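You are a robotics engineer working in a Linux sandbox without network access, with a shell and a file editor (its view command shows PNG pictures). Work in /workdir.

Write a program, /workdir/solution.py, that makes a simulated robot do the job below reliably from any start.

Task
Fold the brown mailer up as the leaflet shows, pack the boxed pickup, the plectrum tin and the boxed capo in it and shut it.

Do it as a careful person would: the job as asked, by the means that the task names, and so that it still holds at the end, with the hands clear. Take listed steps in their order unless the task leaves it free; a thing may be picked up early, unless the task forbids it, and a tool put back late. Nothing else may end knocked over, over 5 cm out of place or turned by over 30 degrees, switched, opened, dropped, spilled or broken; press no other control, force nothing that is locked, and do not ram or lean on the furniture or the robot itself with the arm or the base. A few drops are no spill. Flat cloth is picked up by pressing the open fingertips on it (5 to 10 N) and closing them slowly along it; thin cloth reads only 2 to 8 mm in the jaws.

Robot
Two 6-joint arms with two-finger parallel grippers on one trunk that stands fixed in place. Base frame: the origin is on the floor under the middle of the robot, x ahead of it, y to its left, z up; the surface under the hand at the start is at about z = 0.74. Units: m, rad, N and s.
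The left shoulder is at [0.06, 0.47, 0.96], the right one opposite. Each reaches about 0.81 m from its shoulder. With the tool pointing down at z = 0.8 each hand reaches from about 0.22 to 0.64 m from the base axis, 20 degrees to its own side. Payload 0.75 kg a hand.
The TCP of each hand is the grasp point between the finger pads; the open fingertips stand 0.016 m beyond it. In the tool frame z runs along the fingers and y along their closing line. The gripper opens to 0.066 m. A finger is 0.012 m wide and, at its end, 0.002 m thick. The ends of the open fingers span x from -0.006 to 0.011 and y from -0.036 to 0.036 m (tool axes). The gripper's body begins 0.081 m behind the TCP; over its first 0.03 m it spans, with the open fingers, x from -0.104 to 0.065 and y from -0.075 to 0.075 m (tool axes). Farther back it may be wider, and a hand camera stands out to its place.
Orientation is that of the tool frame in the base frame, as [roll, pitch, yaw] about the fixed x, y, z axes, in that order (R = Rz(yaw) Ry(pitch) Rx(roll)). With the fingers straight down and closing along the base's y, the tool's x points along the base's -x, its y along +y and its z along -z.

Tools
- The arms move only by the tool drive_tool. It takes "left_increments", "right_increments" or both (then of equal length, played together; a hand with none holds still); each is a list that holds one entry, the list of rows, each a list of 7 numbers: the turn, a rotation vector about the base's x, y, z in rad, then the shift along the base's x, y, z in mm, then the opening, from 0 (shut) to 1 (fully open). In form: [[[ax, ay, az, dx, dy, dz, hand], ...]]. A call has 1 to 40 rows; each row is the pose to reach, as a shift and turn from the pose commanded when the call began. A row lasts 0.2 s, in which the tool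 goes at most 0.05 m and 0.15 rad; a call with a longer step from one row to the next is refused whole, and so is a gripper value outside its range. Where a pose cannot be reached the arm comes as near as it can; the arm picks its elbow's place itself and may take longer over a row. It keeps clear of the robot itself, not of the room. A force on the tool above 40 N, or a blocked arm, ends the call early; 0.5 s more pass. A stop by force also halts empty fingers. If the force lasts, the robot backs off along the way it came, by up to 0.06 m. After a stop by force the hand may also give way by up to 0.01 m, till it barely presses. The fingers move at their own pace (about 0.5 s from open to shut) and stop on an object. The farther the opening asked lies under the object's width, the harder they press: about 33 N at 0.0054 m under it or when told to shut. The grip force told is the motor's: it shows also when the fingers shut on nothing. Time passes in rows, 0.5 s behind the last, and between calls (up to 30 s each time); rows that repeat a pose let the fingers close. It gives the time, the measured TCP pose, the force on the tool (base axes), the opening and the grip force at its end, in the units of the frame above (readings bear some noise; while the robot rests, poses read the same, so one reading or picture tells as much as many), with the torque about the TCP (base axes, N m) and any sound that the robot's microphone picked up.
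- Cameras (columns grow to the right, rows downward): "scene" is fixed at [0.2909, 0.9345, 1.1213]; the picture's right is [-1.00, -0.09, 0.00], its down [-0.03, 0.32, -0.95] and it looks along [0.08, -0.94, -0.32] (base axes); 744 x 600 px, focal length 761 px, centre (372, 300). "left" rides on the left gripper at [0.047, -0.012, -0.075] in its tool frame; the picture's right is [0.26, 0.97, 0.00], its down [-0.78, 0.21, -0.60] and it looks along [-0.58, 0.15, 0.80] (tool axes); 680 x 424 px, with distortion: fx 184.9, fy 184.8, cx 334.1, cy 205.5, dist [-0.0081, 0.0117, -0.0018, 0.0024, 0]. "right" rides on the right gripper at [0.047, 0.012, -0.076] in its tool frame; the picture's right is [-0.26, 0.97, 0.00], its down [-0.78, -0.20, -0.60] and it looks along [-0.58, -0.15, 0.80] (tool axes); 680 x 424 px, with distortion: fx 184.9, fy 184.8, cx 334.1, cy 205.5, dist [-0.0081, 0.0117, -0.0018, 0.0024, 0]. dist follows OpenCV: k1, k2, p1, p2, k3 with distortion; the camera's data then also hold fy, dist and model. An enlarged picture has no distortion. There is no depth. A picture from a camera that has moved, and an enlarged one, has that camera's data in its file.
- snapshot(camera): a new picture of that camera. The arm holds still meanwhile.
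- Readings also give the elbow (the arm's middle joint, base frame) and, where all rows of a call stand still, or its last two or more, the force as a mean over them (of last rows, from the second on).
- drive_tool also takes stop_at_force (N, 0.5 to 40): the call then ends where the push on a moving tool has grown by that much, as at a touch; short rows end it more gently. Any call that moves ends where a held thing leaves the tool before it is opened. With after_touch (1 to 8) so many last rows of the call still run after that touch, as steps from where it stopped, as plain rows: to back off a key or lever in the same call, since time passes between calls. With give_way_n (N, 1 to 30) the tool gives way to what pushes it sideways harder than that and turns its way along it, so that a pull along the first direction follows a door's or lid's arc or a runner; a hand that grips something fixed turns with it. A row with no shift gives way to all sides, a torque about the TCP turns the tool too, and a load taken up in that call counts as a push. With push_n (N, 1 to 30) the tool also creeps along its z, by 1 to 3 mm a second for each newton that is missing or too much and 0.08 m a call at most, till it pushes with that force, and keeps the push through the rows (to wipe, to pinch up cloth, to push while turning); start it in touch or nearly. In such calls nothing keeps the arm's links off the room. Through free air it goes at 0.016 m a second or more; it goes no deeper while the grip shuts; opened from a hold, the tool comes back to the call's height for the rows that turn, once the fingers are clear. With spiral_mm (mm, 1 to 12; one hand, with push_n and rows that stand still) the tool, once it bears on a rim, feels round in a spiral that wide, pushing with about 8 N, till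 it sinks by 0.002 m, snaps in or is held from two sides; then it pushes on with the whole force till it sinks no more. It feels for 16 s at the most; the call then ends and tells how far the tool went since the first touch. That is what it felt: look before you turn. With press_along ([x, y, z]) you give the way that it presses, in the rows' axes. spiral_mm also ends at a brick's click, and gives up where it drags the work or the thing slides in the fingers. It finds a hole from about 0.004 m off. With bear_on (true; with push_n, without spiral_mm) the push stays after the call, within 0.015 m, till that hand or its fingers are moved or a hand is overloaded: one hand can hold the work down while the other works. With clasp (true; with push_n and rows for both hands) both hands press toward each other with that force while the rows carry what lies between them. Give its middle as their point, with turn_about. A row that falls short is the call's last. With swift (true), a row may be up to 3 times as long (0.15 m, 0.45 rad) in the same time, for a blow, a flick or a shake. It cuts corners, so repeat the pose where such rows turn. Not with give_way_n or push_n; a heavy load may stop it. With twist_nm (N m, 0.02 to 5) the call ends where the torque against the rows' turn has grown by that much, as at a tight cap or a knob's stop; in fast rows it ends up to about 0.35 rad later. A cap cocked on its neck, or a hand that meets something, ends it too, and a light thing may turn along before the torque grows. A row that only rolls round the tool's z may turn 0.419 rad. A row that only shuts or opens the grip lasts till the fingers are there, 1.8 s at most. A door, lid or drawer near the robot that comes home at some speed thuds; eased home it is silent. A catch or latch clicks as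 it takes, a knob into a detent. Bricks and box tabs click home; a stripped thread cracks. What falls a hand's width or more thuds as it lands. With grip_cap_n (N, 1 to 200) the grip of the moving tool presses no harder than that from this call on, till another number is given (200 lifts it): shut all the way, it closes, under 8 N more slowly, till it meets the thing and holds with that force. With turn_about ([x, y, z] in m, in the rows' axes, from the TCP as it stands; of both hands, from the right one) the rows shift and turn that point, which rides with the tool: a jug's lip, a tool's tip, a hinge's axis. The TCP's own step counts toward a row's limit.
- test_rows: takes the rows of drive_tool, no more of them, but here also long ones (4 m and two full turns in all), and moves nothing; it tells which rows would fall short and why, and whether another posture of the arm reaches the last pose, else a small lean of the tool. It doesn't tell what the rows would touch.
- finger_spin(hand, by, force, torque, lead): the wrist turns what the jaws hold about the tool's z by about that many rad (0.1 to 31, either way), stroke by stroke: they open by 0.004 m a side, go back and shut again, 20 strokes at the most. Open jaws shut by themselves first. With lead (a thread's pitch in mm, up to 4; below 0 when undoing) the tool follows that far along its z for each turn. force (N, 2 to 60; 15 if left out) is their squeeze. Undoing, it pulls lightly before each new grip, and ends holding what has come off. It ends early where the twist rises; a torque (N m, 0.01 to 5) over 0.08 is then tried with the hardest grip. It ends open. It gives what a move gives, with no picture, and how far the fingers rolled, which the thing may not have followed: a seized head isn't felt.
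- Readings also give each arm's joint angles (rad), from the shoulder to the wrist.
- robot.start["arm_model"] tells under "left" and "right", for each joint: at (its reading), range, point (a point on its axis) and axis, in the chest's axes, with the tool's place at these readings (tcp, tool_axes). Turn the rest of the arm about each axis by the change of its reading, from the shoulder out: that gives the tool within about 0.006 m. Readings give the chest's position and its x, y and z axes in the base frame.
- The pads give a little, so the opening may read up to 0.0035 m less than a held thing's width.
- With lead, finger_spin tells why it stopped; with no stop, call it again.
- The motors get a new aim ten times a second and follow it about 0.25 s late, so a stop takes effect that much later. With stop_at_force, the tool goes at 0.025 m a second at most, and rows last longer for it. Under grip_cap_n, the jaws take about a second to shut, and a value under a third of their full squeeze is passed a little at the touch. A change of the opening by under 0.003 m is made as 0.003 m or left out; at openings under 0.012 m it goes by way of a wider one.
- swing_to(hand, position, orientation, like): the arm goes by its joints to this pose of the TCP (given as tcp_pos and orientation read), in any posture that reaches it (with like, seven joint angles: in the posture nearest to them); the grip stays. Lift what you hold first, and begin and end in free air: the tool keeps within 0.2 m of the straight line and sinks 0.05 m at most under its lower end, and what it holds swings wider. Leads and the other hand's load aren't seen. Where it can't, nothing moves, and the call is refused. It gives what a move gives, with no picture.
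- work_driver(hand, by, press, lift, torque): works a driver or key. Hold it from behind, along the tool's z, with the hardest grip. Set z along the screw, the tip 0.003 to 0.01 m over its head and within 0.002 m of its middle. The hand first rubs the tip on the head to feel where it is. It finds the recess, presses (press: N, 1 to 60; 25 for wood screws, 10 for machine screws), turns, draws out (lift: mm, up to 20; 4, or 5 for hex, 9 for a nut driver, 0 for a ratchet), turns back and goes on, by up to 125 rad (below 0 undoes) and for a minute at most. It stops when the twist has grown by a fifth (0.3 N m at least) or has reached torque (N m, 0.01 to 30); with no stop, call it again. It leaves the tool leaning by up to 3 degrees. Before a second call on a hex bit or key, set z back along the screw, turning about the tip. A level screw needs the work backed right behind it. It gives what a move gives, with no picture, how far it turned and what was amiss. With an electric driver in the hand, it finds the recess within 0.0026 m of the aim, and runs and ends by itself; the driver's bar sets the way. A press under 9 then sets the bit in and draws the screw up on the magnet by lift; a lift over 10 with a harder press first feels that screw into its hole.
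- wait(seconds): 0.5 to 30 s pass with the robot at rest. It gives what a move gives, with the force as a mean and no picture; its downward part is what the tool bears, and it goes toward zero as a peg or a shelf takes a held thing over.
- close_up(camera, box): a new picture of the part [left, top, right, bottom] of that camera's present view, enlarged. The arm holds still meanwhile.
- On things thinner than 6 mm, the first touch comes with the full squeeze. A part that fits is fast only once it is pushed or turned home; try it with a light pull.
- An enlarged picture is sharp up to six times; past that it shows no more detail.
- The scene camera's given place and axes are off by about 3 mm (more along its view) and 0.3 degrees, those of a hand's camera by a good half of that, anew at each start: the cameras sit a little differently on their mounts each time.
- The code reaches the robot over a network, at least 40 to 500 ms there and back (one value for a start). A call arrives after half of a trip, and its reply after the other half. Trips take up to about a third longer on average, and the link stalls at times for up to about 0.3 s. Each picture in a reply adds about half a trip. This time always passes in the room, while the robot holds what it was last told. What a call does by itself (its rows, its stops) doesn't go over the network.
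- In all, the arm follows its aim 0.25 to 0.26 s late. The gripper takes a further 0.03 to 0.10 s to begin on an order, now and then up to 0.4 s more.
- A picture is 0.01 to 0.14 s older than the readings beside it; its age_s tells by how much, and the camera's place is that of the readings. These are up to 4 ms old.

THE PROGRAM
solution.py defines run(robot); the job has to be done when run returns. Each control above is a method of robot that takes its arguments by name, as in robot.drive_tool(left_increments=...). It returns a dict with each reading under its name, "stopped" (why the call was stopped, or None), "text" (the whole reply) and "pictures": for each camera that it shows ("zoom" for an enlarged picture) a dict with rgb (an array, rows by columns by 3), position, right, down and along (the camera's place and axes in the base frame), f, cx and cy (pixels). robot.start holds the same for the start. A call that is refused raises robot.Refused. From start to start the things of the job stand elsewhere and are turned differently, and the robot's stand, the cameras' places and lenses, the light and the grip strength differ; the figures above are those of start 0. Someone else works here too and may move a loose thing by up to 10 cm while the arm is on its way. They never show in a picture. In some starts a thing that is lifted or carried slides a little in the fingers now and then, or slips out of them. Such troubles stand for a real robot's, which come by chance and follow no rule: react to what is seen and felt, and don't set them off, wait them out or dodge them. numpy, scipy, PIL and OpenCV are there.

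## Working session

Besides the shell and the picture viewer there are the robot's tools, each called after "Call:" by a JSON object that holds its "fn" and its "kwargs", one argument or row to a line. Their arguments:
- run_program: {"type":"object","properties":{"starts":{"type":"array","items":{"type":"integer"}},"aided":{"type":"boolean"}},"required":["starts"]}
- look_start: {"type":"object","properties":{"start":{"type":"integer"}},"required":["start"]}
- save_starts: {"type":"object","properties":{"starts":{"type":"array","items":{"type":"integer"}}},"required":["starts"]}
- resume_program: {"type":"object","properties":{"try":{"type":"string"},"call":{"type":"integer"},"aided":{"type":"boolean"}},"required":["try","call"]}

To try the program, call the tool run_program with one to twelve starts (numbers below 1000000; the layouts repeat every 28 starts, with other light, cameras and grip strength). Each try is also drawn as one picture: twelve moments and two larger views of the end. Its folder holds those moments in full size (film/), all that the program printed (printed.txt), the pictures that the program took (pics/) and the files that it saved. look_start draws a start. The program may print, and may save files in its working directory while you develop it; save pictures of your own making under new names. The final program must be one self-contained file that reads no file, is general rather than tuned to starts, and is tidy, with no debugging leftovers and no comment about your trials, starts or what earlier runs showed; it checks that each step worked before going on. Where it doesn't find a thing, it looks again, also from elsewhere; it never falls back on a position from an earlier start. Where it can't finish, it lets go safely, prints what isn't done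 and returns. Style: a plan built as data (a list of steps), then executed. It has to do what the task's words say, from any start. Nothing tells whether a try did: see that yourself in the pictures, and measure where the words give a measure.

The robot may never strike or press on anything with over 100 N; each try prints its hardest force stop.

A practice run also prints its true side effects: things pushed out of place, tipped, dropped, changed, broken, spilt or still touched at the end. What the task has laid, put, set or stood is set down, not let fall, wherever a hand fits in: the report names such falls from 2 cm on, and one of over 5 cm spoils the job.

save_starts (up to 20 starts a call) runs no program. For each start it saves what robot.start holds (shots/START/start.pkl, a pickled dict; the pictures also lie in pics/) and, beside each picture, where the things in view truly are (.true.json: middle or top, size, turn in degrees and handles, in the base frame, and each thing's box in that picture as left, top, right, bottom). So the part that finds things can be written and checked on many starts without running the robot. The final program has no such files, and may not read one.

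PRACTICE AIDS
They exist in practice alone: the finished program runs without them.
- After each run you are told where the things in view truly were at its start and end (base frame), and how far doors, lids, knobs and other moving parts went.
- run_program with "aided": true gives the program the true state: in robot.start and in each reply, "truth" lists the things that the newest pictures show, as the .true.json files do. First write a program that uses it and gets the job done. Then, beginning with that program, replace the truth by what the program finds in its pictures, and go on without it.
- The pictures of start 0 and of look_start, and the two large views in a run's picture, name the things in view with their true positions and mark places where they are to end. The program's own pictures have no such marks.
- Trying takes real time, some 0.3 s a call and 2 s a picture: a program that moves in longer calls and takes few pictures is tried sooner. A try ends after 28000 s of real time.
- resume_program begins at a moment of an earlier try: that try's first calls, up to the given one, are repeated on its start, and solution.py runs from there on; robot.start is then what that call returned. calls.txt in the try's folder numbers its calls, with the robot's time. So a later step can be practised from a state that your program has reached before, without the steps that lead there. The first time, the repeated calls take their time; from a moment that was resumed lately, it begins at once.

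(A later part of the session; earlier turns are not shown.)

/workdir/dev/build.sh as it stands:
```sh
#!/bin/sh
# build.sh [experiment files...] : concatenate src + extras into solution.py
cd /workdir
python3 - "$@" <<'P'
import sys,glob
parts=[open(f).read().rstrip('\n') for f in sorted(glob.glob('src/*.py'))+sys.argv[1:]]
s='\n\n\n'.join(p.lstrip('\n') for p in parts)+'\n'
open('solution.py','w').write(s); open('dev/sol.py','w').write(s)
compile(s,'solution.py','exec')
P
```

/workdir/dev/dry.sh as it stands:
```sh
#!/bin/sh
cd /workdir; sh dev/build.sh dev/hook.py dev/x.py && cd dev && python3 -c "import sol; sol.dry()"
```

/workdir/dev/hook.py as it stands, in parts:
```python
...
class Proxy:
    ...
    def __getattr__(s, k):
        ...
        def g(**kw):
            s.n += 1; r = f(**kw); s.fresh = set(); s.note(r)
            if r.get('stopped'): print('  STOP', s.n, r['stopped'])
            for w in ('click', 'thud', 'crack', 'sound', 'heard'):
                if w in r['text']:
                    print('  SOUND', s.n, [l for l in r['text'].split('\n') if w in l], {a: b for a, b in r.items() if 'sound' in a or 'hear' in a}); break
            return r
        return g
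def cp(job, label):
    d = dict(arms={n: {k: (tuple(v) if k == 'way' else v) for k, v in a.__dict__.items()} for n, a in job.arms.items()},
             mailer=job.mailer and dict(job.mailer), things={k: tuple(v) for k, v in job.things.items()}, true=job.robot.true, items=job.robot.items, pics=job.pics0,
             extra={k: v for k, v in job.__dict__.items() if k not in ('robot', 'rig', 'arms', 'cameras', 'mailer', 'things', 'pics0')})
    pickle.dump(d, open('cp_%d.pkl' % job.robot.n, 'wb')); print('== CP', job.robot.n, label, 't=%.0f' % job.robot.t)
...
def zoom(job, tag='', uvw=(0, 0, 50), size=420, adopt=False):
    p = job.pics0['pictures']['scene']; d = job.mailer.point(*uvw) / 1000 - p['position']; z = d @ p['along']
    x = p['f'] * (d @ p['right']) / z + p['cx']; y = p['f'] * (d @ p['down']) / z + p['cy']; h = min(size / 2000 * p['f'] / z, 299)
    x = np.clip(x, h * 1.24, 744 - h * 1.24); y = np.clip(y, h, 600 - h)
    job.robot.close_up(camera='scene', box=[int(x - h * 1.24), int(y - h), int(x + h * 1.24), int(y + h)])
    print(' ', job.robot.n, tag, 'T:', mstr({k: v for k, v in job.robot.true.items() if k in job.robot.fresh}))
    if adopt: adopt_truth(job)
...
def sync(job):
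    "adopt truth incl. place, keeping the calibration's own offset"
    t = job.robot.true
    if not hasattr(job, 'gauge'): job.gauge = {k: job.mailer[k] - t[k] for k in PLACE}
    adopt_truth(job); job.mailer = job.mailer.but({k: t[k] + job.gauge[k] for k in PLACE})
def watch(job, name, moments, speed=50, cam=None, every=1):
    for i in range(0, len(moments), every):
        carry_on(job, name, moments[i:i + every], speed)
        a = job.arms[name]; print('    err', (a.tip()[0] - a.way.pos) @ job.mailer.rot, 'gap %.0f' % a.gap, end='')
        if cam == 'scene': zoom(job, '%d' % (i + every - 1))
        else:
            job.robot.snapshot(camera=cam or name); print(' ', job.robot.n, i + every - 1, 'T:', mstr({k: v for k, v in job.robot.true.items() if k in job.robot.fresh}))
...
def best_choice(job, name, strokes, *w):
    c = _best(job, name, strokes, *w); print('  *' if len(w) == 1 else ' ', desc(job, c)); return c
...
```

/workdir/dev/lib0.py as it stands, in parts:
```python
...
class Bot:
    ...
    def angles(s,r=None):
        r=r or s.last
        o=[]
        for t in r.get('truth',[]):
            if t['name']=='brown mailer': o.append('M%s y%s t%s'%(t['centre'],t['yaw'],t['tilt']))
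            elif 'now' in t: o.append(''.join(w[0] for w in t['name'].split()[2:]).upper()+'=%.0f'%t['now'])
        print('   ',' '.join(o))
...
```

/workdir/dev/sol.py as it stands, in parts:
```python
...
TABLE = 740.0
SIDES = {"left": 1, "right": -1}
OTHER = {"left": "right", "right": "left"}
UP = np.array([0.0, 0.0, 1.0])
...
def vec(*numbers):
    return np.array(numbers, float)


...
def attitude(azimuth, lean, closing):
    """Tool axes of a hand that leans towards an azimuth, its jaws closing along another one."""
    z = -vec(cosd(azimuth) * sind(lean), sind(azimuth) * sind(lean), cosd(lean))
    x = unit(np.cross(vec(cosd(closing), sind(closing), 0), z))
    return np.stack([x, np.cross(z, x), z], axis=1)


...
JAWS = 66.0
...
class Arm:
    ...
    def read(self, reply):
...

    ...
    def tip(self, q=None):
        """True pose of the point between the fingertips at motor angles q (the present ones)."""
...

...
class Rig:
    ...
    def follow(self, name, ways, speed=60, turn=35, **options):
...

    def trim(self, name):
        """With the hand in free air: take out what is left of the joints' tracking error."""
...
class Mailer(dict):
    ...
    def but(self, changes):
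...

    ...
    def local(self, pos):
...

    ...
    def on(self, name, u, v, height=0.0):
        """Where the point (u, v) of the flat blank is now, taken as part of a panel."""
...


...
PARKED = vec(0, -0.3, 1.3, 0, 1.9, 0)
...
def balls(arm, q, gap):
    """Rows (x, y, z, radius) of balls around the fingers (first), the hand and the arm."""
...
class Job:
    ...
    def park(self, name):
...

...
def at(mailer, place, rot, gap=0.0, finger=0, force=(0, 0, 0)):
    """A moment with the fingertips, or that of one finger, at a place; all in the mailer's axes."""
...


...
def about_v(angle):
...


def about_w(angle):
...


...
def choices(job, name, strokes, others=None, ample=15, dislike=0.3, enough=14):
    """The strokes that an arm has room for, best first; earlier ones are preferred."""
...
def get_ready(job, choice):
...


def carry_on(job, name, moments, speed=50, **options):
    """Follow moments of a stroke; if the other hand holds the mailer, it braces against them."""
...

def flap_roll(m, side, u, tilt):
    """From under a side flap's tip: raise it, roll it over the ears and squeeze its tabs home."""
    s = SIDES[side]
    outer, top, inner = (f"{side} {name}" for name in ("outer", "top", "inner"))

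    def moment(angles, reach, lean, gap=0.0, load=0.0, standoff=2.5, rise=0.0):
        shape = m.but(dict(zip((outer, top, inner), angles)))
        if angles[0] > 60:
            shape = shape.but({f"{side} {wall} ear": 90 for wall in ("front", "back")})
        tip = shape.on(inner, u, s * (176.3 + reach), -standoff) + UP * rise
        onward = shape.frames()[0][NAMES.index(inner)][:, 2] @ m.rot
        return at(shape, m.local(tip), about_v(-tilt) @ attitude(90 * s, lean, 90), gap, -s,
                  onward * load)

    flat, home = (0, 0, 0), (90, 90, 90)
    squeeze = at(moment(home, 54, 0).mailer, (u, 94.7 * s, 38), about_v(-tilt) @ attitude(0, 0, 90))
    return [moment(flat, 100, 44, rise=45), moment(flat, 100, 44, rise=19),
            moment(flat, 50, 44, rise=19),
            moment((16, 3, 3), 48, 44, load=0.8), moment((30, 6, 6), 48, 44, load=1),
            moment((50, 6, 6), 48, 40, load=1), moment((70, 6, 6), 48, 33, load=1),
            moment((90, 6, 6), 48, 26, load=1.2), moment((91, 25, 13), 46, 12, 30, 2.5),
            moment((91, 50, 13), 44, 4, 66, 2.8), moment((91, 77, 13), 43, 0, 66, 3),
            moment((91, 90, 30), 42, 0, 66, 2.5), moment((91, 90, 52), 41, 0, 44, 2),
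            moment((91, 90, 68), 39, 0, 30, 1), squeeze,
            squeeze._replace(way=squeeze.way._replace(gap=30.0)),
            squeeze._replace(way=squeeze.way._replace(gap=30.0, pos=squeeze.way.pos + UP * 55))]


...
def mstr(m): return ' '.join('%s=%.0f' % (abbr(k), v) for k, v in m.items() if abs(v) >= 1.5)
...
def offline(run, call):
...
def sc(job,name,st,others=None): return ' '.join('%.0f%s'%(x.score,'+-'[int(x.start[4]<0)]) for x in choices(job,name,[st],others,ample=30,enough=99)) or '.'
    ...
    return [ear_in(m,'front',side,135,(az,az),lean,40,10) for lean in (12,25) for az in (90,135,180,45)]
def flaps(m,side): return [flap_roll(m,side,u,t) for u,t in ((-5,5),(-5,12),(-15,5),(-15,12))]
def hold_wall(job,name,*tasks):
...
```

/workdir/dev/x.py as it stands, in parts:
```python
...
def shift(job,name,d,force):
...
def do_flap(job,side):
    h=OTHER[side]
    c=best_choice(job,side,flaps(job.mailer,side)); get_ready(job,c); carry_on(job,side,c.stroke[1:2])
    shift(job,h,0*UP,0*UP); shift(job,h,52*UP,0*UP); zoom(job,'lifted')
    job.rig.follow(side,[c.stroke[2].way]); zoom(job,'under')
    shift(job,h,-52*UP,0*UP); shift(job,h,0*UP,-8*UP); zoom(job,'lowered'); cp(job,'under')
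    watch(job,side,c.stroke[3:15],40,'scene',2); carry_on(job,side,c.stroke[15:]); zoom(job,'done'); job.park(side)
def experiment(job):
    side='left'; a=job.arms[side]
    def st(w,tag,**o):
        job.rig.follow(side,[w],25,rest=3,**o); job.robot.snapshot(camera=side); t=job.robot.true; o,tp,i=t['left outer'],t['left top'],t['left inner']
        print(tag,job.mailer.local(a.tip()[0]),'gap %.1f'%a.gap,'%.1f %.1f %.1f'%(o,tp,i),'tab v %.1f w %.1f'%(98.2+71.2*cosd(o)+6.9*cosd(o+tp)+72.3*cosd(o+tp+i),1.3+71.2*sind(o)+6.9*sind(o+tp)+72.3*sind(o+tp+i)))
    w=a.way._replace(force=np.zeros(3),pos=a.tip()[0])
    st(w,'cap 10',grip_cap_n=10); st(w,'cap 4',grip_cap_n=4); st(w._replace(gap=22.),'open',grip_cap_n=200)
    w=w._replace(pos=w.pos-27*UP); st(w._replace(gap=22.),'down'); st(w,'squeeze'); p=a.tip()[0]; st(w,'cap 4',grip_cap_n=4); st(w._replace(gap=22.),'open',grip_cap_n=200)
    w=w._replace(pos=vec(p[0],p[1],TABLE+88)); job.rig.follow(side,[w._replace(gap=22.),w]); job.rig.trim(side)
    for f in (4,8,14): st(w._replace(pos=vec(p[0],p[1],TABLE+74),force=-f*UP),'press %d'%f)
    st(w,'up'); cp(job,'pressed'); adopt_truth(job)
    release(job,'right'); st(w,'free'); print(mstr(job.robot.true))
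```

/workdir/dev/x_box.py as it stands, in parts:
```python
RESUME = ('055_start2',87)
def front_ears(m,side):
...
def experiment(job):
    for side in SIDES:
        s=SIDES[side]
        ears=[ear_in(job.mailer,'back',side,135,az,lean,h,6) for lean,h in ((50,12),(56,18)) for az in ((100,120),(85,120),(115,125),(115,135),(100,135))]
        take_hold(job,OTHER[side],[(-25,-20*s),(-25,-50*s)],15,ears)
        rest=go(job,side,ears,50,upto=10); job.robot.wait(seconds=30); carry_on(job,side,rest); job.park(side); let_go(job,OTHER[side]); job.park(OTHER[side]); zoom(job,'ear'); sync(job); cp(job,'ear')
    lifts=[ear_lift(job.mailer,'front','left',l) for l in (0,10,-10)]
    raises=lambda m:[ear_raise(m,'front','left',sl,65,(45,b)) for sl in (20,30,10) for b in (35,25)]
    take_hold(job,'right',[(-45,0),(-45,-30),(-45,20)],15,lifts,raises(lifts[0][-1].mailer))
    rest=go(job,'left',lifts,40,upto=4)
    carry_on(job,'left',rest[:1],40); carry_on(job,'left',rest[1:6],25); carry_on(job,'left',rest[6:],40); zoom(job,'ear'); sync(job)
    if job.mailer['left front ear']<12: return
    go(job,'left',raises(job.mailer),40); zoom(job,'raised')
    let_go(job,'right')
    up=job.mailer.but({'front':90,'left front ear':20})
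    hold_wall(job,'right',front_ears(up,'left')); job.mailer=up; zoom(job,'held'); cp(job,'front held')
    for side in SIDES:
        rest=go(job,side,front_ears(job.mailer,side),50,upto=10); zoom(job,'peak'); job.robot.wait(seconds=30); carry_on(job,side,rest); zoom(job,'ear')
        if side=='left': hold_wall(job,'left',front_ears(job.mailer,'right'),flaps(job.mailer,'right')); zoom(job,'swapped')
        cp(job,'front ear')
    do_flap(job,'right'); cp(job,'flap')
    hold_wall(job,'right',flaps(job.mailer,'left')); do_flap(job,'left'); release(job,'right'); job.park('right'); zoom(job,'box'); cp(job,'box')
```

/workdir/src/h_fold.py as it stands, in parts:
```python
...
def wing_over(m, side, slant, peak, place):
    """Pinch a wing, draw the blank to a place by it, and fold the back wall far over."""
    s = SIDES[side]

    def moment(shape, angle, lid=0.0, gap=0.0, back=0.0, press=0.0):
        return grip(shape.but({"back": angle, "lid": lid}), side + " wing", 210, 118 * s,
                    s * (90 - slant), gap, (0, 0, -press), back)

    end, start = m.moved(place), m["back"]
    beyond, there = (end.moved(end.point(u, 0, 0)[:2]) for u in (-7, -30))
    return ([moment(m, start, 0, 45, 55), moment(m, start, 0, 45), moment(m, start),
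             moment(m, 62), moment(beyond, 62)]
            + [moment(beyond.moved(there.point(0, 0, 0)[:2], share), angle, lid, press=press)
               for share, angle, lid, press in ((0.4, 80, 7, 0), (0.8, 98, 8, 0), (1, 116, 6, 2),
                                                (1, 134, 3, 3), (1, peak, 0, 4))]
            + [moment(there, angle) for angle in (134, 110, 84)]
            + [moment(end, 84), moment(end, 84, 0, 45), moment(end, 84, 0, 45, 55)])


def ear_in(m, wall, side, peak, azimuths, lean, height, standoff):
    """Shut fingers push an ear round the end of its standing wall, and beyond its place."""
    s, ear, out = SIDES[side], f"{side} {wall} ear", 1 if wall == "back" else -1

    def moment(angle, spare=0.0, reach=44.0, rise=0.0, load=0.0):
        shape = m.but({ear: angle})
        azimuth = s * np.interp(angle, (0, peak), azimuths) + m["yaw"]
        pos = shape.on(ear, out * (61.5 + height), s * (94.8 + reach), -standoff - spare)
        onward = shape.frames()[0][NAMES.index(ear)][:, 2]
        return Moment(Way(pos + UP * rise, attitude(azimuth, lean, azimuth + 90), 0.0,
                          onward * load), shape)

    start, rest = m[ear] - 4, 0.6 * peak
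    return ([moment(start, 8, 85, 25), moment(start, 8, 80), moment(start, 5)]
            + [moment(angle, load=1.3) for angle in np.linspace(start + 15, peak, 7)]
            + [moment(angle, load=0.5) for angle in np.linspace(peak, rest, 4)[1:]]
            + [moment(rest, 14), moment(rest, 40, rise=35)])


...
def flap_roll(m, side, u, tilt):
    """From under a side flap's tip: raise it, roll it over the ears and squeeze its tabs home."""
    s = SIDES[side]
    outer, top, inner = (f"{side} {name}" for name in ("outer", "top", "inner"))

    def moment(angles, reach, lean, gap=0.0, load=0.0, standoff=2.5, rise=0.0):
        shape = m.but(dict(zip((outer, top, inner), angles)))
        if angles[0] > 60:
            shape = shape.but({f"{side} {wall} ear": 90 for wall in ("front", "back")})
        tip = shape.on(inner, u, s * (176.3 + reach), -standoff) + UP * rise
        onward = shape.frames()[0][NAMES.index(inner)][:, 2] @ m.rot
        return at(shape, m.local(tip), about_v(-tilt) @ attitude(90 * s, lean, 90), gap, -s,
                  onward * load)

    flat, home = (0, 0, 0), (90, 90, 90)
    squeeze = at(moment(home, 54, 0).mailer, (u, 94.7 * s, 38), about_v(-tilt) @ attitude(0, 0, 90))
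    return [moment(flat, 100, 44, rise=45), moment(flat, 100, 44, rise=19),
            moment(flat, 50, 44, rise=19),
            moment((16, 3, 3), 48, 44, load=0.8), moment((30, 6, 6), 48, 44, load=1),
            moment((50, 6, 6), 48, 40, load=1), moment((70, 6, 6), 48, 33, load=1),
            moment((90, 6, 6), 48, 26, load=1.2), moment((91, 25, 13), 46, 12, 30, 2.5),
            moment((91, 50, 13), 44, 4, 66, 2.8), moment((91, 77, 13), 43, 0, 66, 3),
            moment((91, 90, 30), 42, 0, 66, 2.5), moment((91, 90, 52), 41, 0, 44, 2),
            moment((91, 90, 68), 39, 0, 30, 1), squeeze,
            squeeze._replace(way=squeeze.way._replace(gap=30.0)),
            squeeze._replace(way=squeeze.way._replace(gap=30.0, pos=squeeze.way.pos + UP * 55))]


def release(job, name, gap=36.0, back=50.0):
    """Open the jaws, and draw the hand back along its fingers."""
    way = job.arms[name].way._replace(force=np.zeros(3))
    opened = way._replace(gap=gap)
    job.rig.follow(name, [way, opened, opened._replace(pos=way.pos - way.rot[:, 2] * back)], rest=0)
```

```bash
cd /workdir; python3 - <<'P'
s=open('src/h_fold.py').read()
s=s.replace('''            + [moment(there, angle) for angle in (134, 110, 84)]
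            + [moment(end, 84), moment(end, 84, 0, 45), moment(end, 84, 0, 45, 55)])
''','''            + [moment(there, peak, 0, JAWS), moment(there, peak, 0, press=2)]
            + [moment(there, angle) for angle in (134, 112, 91)]
            + [moment(end, 91), moment(end, 91, 0, 45), moment(end, 91, 0, 45, 55)])


def wall_press(m, peak, lean, azimuth, closing):
    """Shut fingers press the back wall further over, where it lies nearly flat already."""
    def moment(angle, rise=0.0, press=0.0):
        shape = m.but({"back": angle, "lid": 0.0})
        return at(shape, shape.local(shape.on("back", 131, 15, -3.5)) + UP * rise,
                  attitude(azimuth, lean, closing), force=-UP * press)

    start = m["back"]
    return [moment(start, 45), moment(start, 0, 2), moment(peak, 0, 3.5), moment(start, 0, 2),
            moment(start, 45)]
''')
s=s.replace('''    start, rest = m[ear] - 4, 0.6 * peak''','''    start, rest = m[ear] - 6, 0.6 * peak''')
i=s.index("    flat, home = "); j=s.index("def release")
s=s[:i]+'''    def astride(height, gap=0.0, press=0.0):
        return at(moment((90, 90, 90), 0, 0).mailer, (u, 94.7 * s, height),
                  about_v(-tilt) @ attitude(0, 0, 90), gap, force=-UP * press)

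    flat = (0, 0, 0)
    return [moment(flat, 100, 44, rise=45), moment(flat, 100, 44, rise=19),
            moment(flat, 50, 44, rise=19),
            moment((16, 3, 3), 48, 44, load=0.8), moment((30, 6, 6), 48, 44, load=1),
            moment((50, 6, 6), 48, 40, load=1), moment((70, 6, 6), 48, 33, load=1),
            moment((90, 6, 6), 48, 26, load=1.2), moment((91, 25, 13), 46, 12, 30, 2.5),
            moment((91, 50, 13), 44, 4, 66, 2.8), moment((91, 77, 13), 43, 0, 66, 3),
            moment((91, 90, 30), 42, 0, 66, 2.5), moment((91, 90, 52), 41, 0, 44, 2),
            moment((91, 90, 68), 39, 0, 30, 1), astride(41, press=-4), astride(42, press=-6),
            astride(40, 26), astride(13, 26), astride(13), astride(13, 26), astride(90, 26)]


def seat_tabs(job, name, low):
    """Squeeze a rolled wall near its foot, and press on its top; tells whether it clicked."""
    arm, rig = job.arms[name], job.rig
    rig.follow(name, [low._replace(gap=26.0), low], 30, rest=3)
    middle = arm.tip()[0]
    top = low._replace(pos=vec(*middle[:2], TABLE + 74))
    above = top._replace(pos=top.pos + UP * 14)
    rig.follow(name, [low._replace(pos=middle, gap=26.0), above._replace(gap=26.0), above], 45)
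    rig.trim(name)
    rig.follow(name, [top, top._replace(force=-UP * 9)], 25, rest=2)
    rig.follow(name, [top, above, above._replace(gap=26.0)])


'''+s[j:]
open('src/h_fold.py','w').write(s)
s=open('dev/x_box.py').read()
s=s.replace("('055_start2',87)","('055_start2',75)")
s=s.replace("""    watch(job,side,c.stroke[3:15],40,'scene',2); carry_on(job,side,c.stroke[15:]); zoom(job,'done'); job.park(side)""","""    carry_on(job,side,c.stroke[3:12],40); zoom(job,'over'); carry_on(job,side,c.stroke[12:16],25,rest=2); zoom(job,'squeezed'); carry_on(job,side,c.stroke[16:17])
    seat_tabs(job,side,c.stroke[18].way); zoom(job,'done'); job.park(side)""")
s=s.replace("shift(job,h,52*UP,0*UP); zoom(job,'lifted')","shift(job,h,52*UP,0*UP)").replace("; zoom(job,'under')","").replace("; zoom(job,'lowered')","")
s=s.replace("def experiment(job):\n","""def experiment(job):
    a=job.arms['right']
    st=min(choices(job,'right',[wing_over(job.mailer,'right',20,150,(400,100,0))],enough=99),key=lambda c:np.abs(c.stroke[2].way.rot-a.way.rot).sum()).stroke
    carry_on(job,'right',st[3:10])
    c=best_choice(job,'left',[wall_press(job.mailer,161,l,az,cl) for l in (15,30) for az in (90,135) for cl in (0,90)]); get_ready(job,c)
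    carry_on(job,'left',c.stroke[1:2],40); zoom(job,'contact'); carry_on(job,'right',st[10:11]); carry_on(job,'left',c.stroke[2:3],30); zoom(job,'deep')
    job.robot.wait(seconds=30); zoom(job,'held'); carry_on(job,'left',c.stroke[3:4],30); carry_on(job,'right',st[11:12]); carry_on(job,'left',c.stroke[4:]); job.park('left')
    carry_on(job,'right',st[12:]); job.park('right'); zoom(job,'free'); sync(job); cp(job,'back wall')
    job.mailer=job.mailer.but({'left back ear':-25,'right back ear':-25})
""")
s=s.replace("zoom(job,'peak'); ","")
open('dev/x.py','w').write(s)
s=open('dev/hook.py').read()
i=s.index("            for w in ('click'"); j=s.index("            return r\n")
s=s[:i]+"            if r.get('heard'): print('  HEARD', s.n, r['heard'])\n"+s[j:]
open('dev/hook.py','w').write(s)
P
sh dev/dry.sh | grep -v via | cut -c1-170
```

```text
  left 15 at [-3. 15. 27.] lean 15 az 90 close -0 cam [ 0.   1.  -0.3] q345 [-0.3  0.8  1. ]
== back wall t=57 back=91 LBE=20 x=400 y=100
 H right 7 at [-25. -20.   5.] lean 30 az -120 close 150 cam [-0.4 -0.8 -0.5] q345 [ 0.   0.5 -0. ]
  left 7 at [ 93. 127.  20.] lean 56 az 100 close 10 cam [-0.1  0.6 -0.8] q345 [-1.4  1.   2.3]
== ear t=118 back=91 LBE=81 RBE=-25 x=400 y=100
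 H left 7 at [-25.  20.   5.] lean 30 az 107 close 17 cam [-0.3  0.8 -0.5] q345 [-1.   0.3  1.4]
  right 7 at [  93. -127.   20.] lean 56 az -100 close 170 cam [-0.1 -0.6 -0.8] q345 [ 1.5  0.7 -2.1]
== ear t=178 back=91 LBE=81 RBE=81 x=400 y=100
 H right 10 at [-45. -30.   5.] lean 30 az -144 close -54 cam [0.7 0.5 0.5] q345 [-0.5  0.6 -2.3]
  left 11 at [-82. 128.   3.] lean 6 az 90 close 90 cam [-1.  0.  0.] q345 [-0.2  0.6 -0.6]
  left 13 at [-106.  109.   19.] lean 48 az 117 close 90 cam [-0.9 -0.2 -0.2] q345 [-2.5  0.7  1.8]
 H right 8 at [-78. -65.  36.] lean 50 az -113 close 0 cam [-0.3  0.7  0.6] q345 [ 2.8  0.3 -0.3]
== front held t=268 front=90 back=91 LFE=20 LBE=81 RBE=81 x=400 y=100
  left 14 at [-65. 141.  41.] lean 12 az 180 close -90 cam [ 1.  -0.   0.2] q345 [0.2 0.5 2.3]
1428, in experiment
    if side=='left': hold_wall(job,'left',front_ears(job.mailer,'right'),flaps(job.mailer,'right')); zoom(job,'swapped')
                     ~~~~~~~~~^^^^^^^^^^^^^^^^^^^^^^^^^^^^^^^^^^^^^^^^^^^^^^^^^^^^^^^^^^^^^^^^^^^^^
  File "/workdir/dev/sol.py", line 1389, in hold_wall
    c=best_hold(job,name,[wall_top(job.mailer,name,v*s,sl,8) for v in (30,50,65) for sl in (25,35,45,15)],tasks)
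  File "/workdir/dev/sol.py", line 1366, in best_hold
    c = _hold(job, *a); print(' H', desc(job, c)); return c
  File "/workdir/dev/sol.py", line 980, in best_hold
    raise Failed(f"no room for the {name} hand to hold the mailer")
sol.Failed: no room for the left hand to hold the mailer

cpu 6 s, robot 291 s
```

```bash
cd /workdir; python3 - <<'P'
s=open('src/h_fold.py').read()
s=s.replace("def flap_roll(m, side, u, tilt):","def flap_roll(m, side, u, tilt, spin):")
s=s.replace('''        return at(shape, m.local(tip), about_v(-tilt) @ attitude(90 * s, lean, 90), gap, -s,
                  onward * load)
''','''        rot = (about_v(-tilt) @ attitude(90 * s, lean, 90)
               @ about_w(np.interp(angles[0], (30, 90), (spin, 0))))
        return at(shape, m.local(tip), rot, gap, -s, onward * load)
''')
s=s.replace('''moment((50, 6, 6), 48, 40, load=1), moment((70, 6, 6), 48, 33, load=1),
''','''moment((45, 6, 6), 48, 40, load=1), moment((60, 6, 6), 48, 36, load=1),
            moment((75, 6, 6), 48, 31, load=1),
''')
open('src/h_fold.py','w').write(s)
s=open('dev/x.py').read()
s=s.replace("[flap_roll(m,side,u,t) for u,t in ((-5,5),(-5,12),(-15,5),(-15,12))]","[flap_roll(m,side,u,t,sp) for u,t in ((-5,5),(-10,10)) for sp in (0,180,-180)]")
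s=s.replace("[3:12]","[3:13]").replace("[12:16]","[13:17]").replace("[16:17]","[17:18]").replace("stroke[18]","stroke[19]")
open('dev/x.py','w').write(s)
P
sh dev/dry.sh | grep -v via | cut -c1-170 | tail -n +13;  cd dev; cat > t6.py <<'P'
from sol import *
job=offline('056_start2',168)
m=job.mailer.but({'back':91,'lid':0}); print(mstr(m))
for side in SIDES:
  print([sc(job,side,st,balls(job.arms[OTHER[side]],PARKED,JAWS)) for st in flaps(m,side)])
P
python3 t6.py
```

```text
== front held t=268 front=90 back=91 LFE=20 LBE=81 RBE=81 x=400 y=100
  left 14 at [-65. 141.  41.] lean 12 az 180 close -90 cam [ 1.  -0.   0.2] q345 [0.2 0.5 2.3]
 H left 7 at [-62.  30.  40.] lean 25 az 90 close 180 cam [-0.  -0.9  0.4] q345 [-0.7  0.6 -1.8]
== front ear t=324 front=90 back=91 LFE=81 LBE=81 RBE=81 x=400 y=100
  right 7 at [ -81. -137.   41.] lean 25 az -135 close 135 cam [-0.6 -0.6 -0.4] q345 [-0.3  0.4  0.5]
== front ear t=348 front=90 back=91 LFE=81 LBE=81 RFE=81 RBE=81 x=400 y=100
  right 7 at [  -5. -226.   18.] lean 44 az -95 close 95 cam [-1.  -0.  -0.1] q345 [ 1.4  0.7 -0.9]
== under t=381 front=90 back=91 LFE=81 LBE=81 RFE=81 RBE=81 x=400 y=100
== flap t=434 front=90 back=91 LFE=81 LBE=81 RFE=90 RBE=90 RO=90 RT=90 RI=90 x=400 y=100
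dir/dev/sol.py", line 1433, in experiment
    hold_wall(job,'right',flaps(job.mailer,'left')); do_flap(job,'left'); release(job,'right'); job.park('right'); zoom(job,'box'); cp(job,'box')
    ~~~~~~~~~^^^^^^^^^^^^^^^^^^^^^^^^^^^^^^^^^^^^^^
  File "/workdir/dev/sol.py", line 1391, in hold_wall
    c=best_hold(job,name,[wall_top(job.mailer,name,v*s,sl,8) for v in (30,50,65) for sl in (25,35,45,15)],tasks)
  File "/workdir/dev/sol.py", line 1368, in best_hold
    c = _hold(job, *a); print(' H', desc(job, c)); return c
  File "/workdir/dev/sol.py", line 980, in best_hold
    raise Failed(f"no room for the {name} hand to hold the mailer")
sol.Failed: no room for the right hand to hold the mailer

cpu 7 s, robot 434 s
front=90 back=91 LFE=81 LBE=-4 RFE=81 RBE=76 x=398 y=103
['.', '.', '.', '.', '.', '.']
['.', '7+', '.', '.', '8+', '.']
```

```bash
cd /workdir; ls; wc -l src/*.py dev/*.py
```

```text
dev
pics
runs
shots
solution.py
src
start0
   282 src/a_core.py
    89 src/b_model.py
   249 src/c_vision.py
   120 src/d_room.py
    98 src/f_job.py
   212 src/g_stroke.py
   164 src/h_fold.py
    48 dev/cal.py
    24 dev/cal2.py
    20 dev/e1.py
    16 dev/e2.py
    29 dev/e3.py
    24 dev/e4.py
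    14 dev/fing.py
    21 dev/fr.py
    10 dev/fr2.py
    20 dev/ft.py
   155 dev/hook.py
    29 dev/kin.py
    25 dev/lay.py
    71 dev/lib0.py
    21 dev/model.py
    11 dev/mont.py
    10 dev/mos.py
    44 dev/rect.py
    18 dev/sheet.py
  1433 dev/sol.py
    21 dev/t1.py
    32 dev/t2.py
    15 dev/t3.py
    11 dev/t4.py
     7 dev/t5.py
     5 dev/t6.py
    18 dev/top.py
    50 dev/x.py
    41 dev/x_box.py
    40 dev/x_ear.py
    50 dev/x_ear2.py
    45 dev/x_law.py
    29 dev/x_walls.py
  3621 total
```

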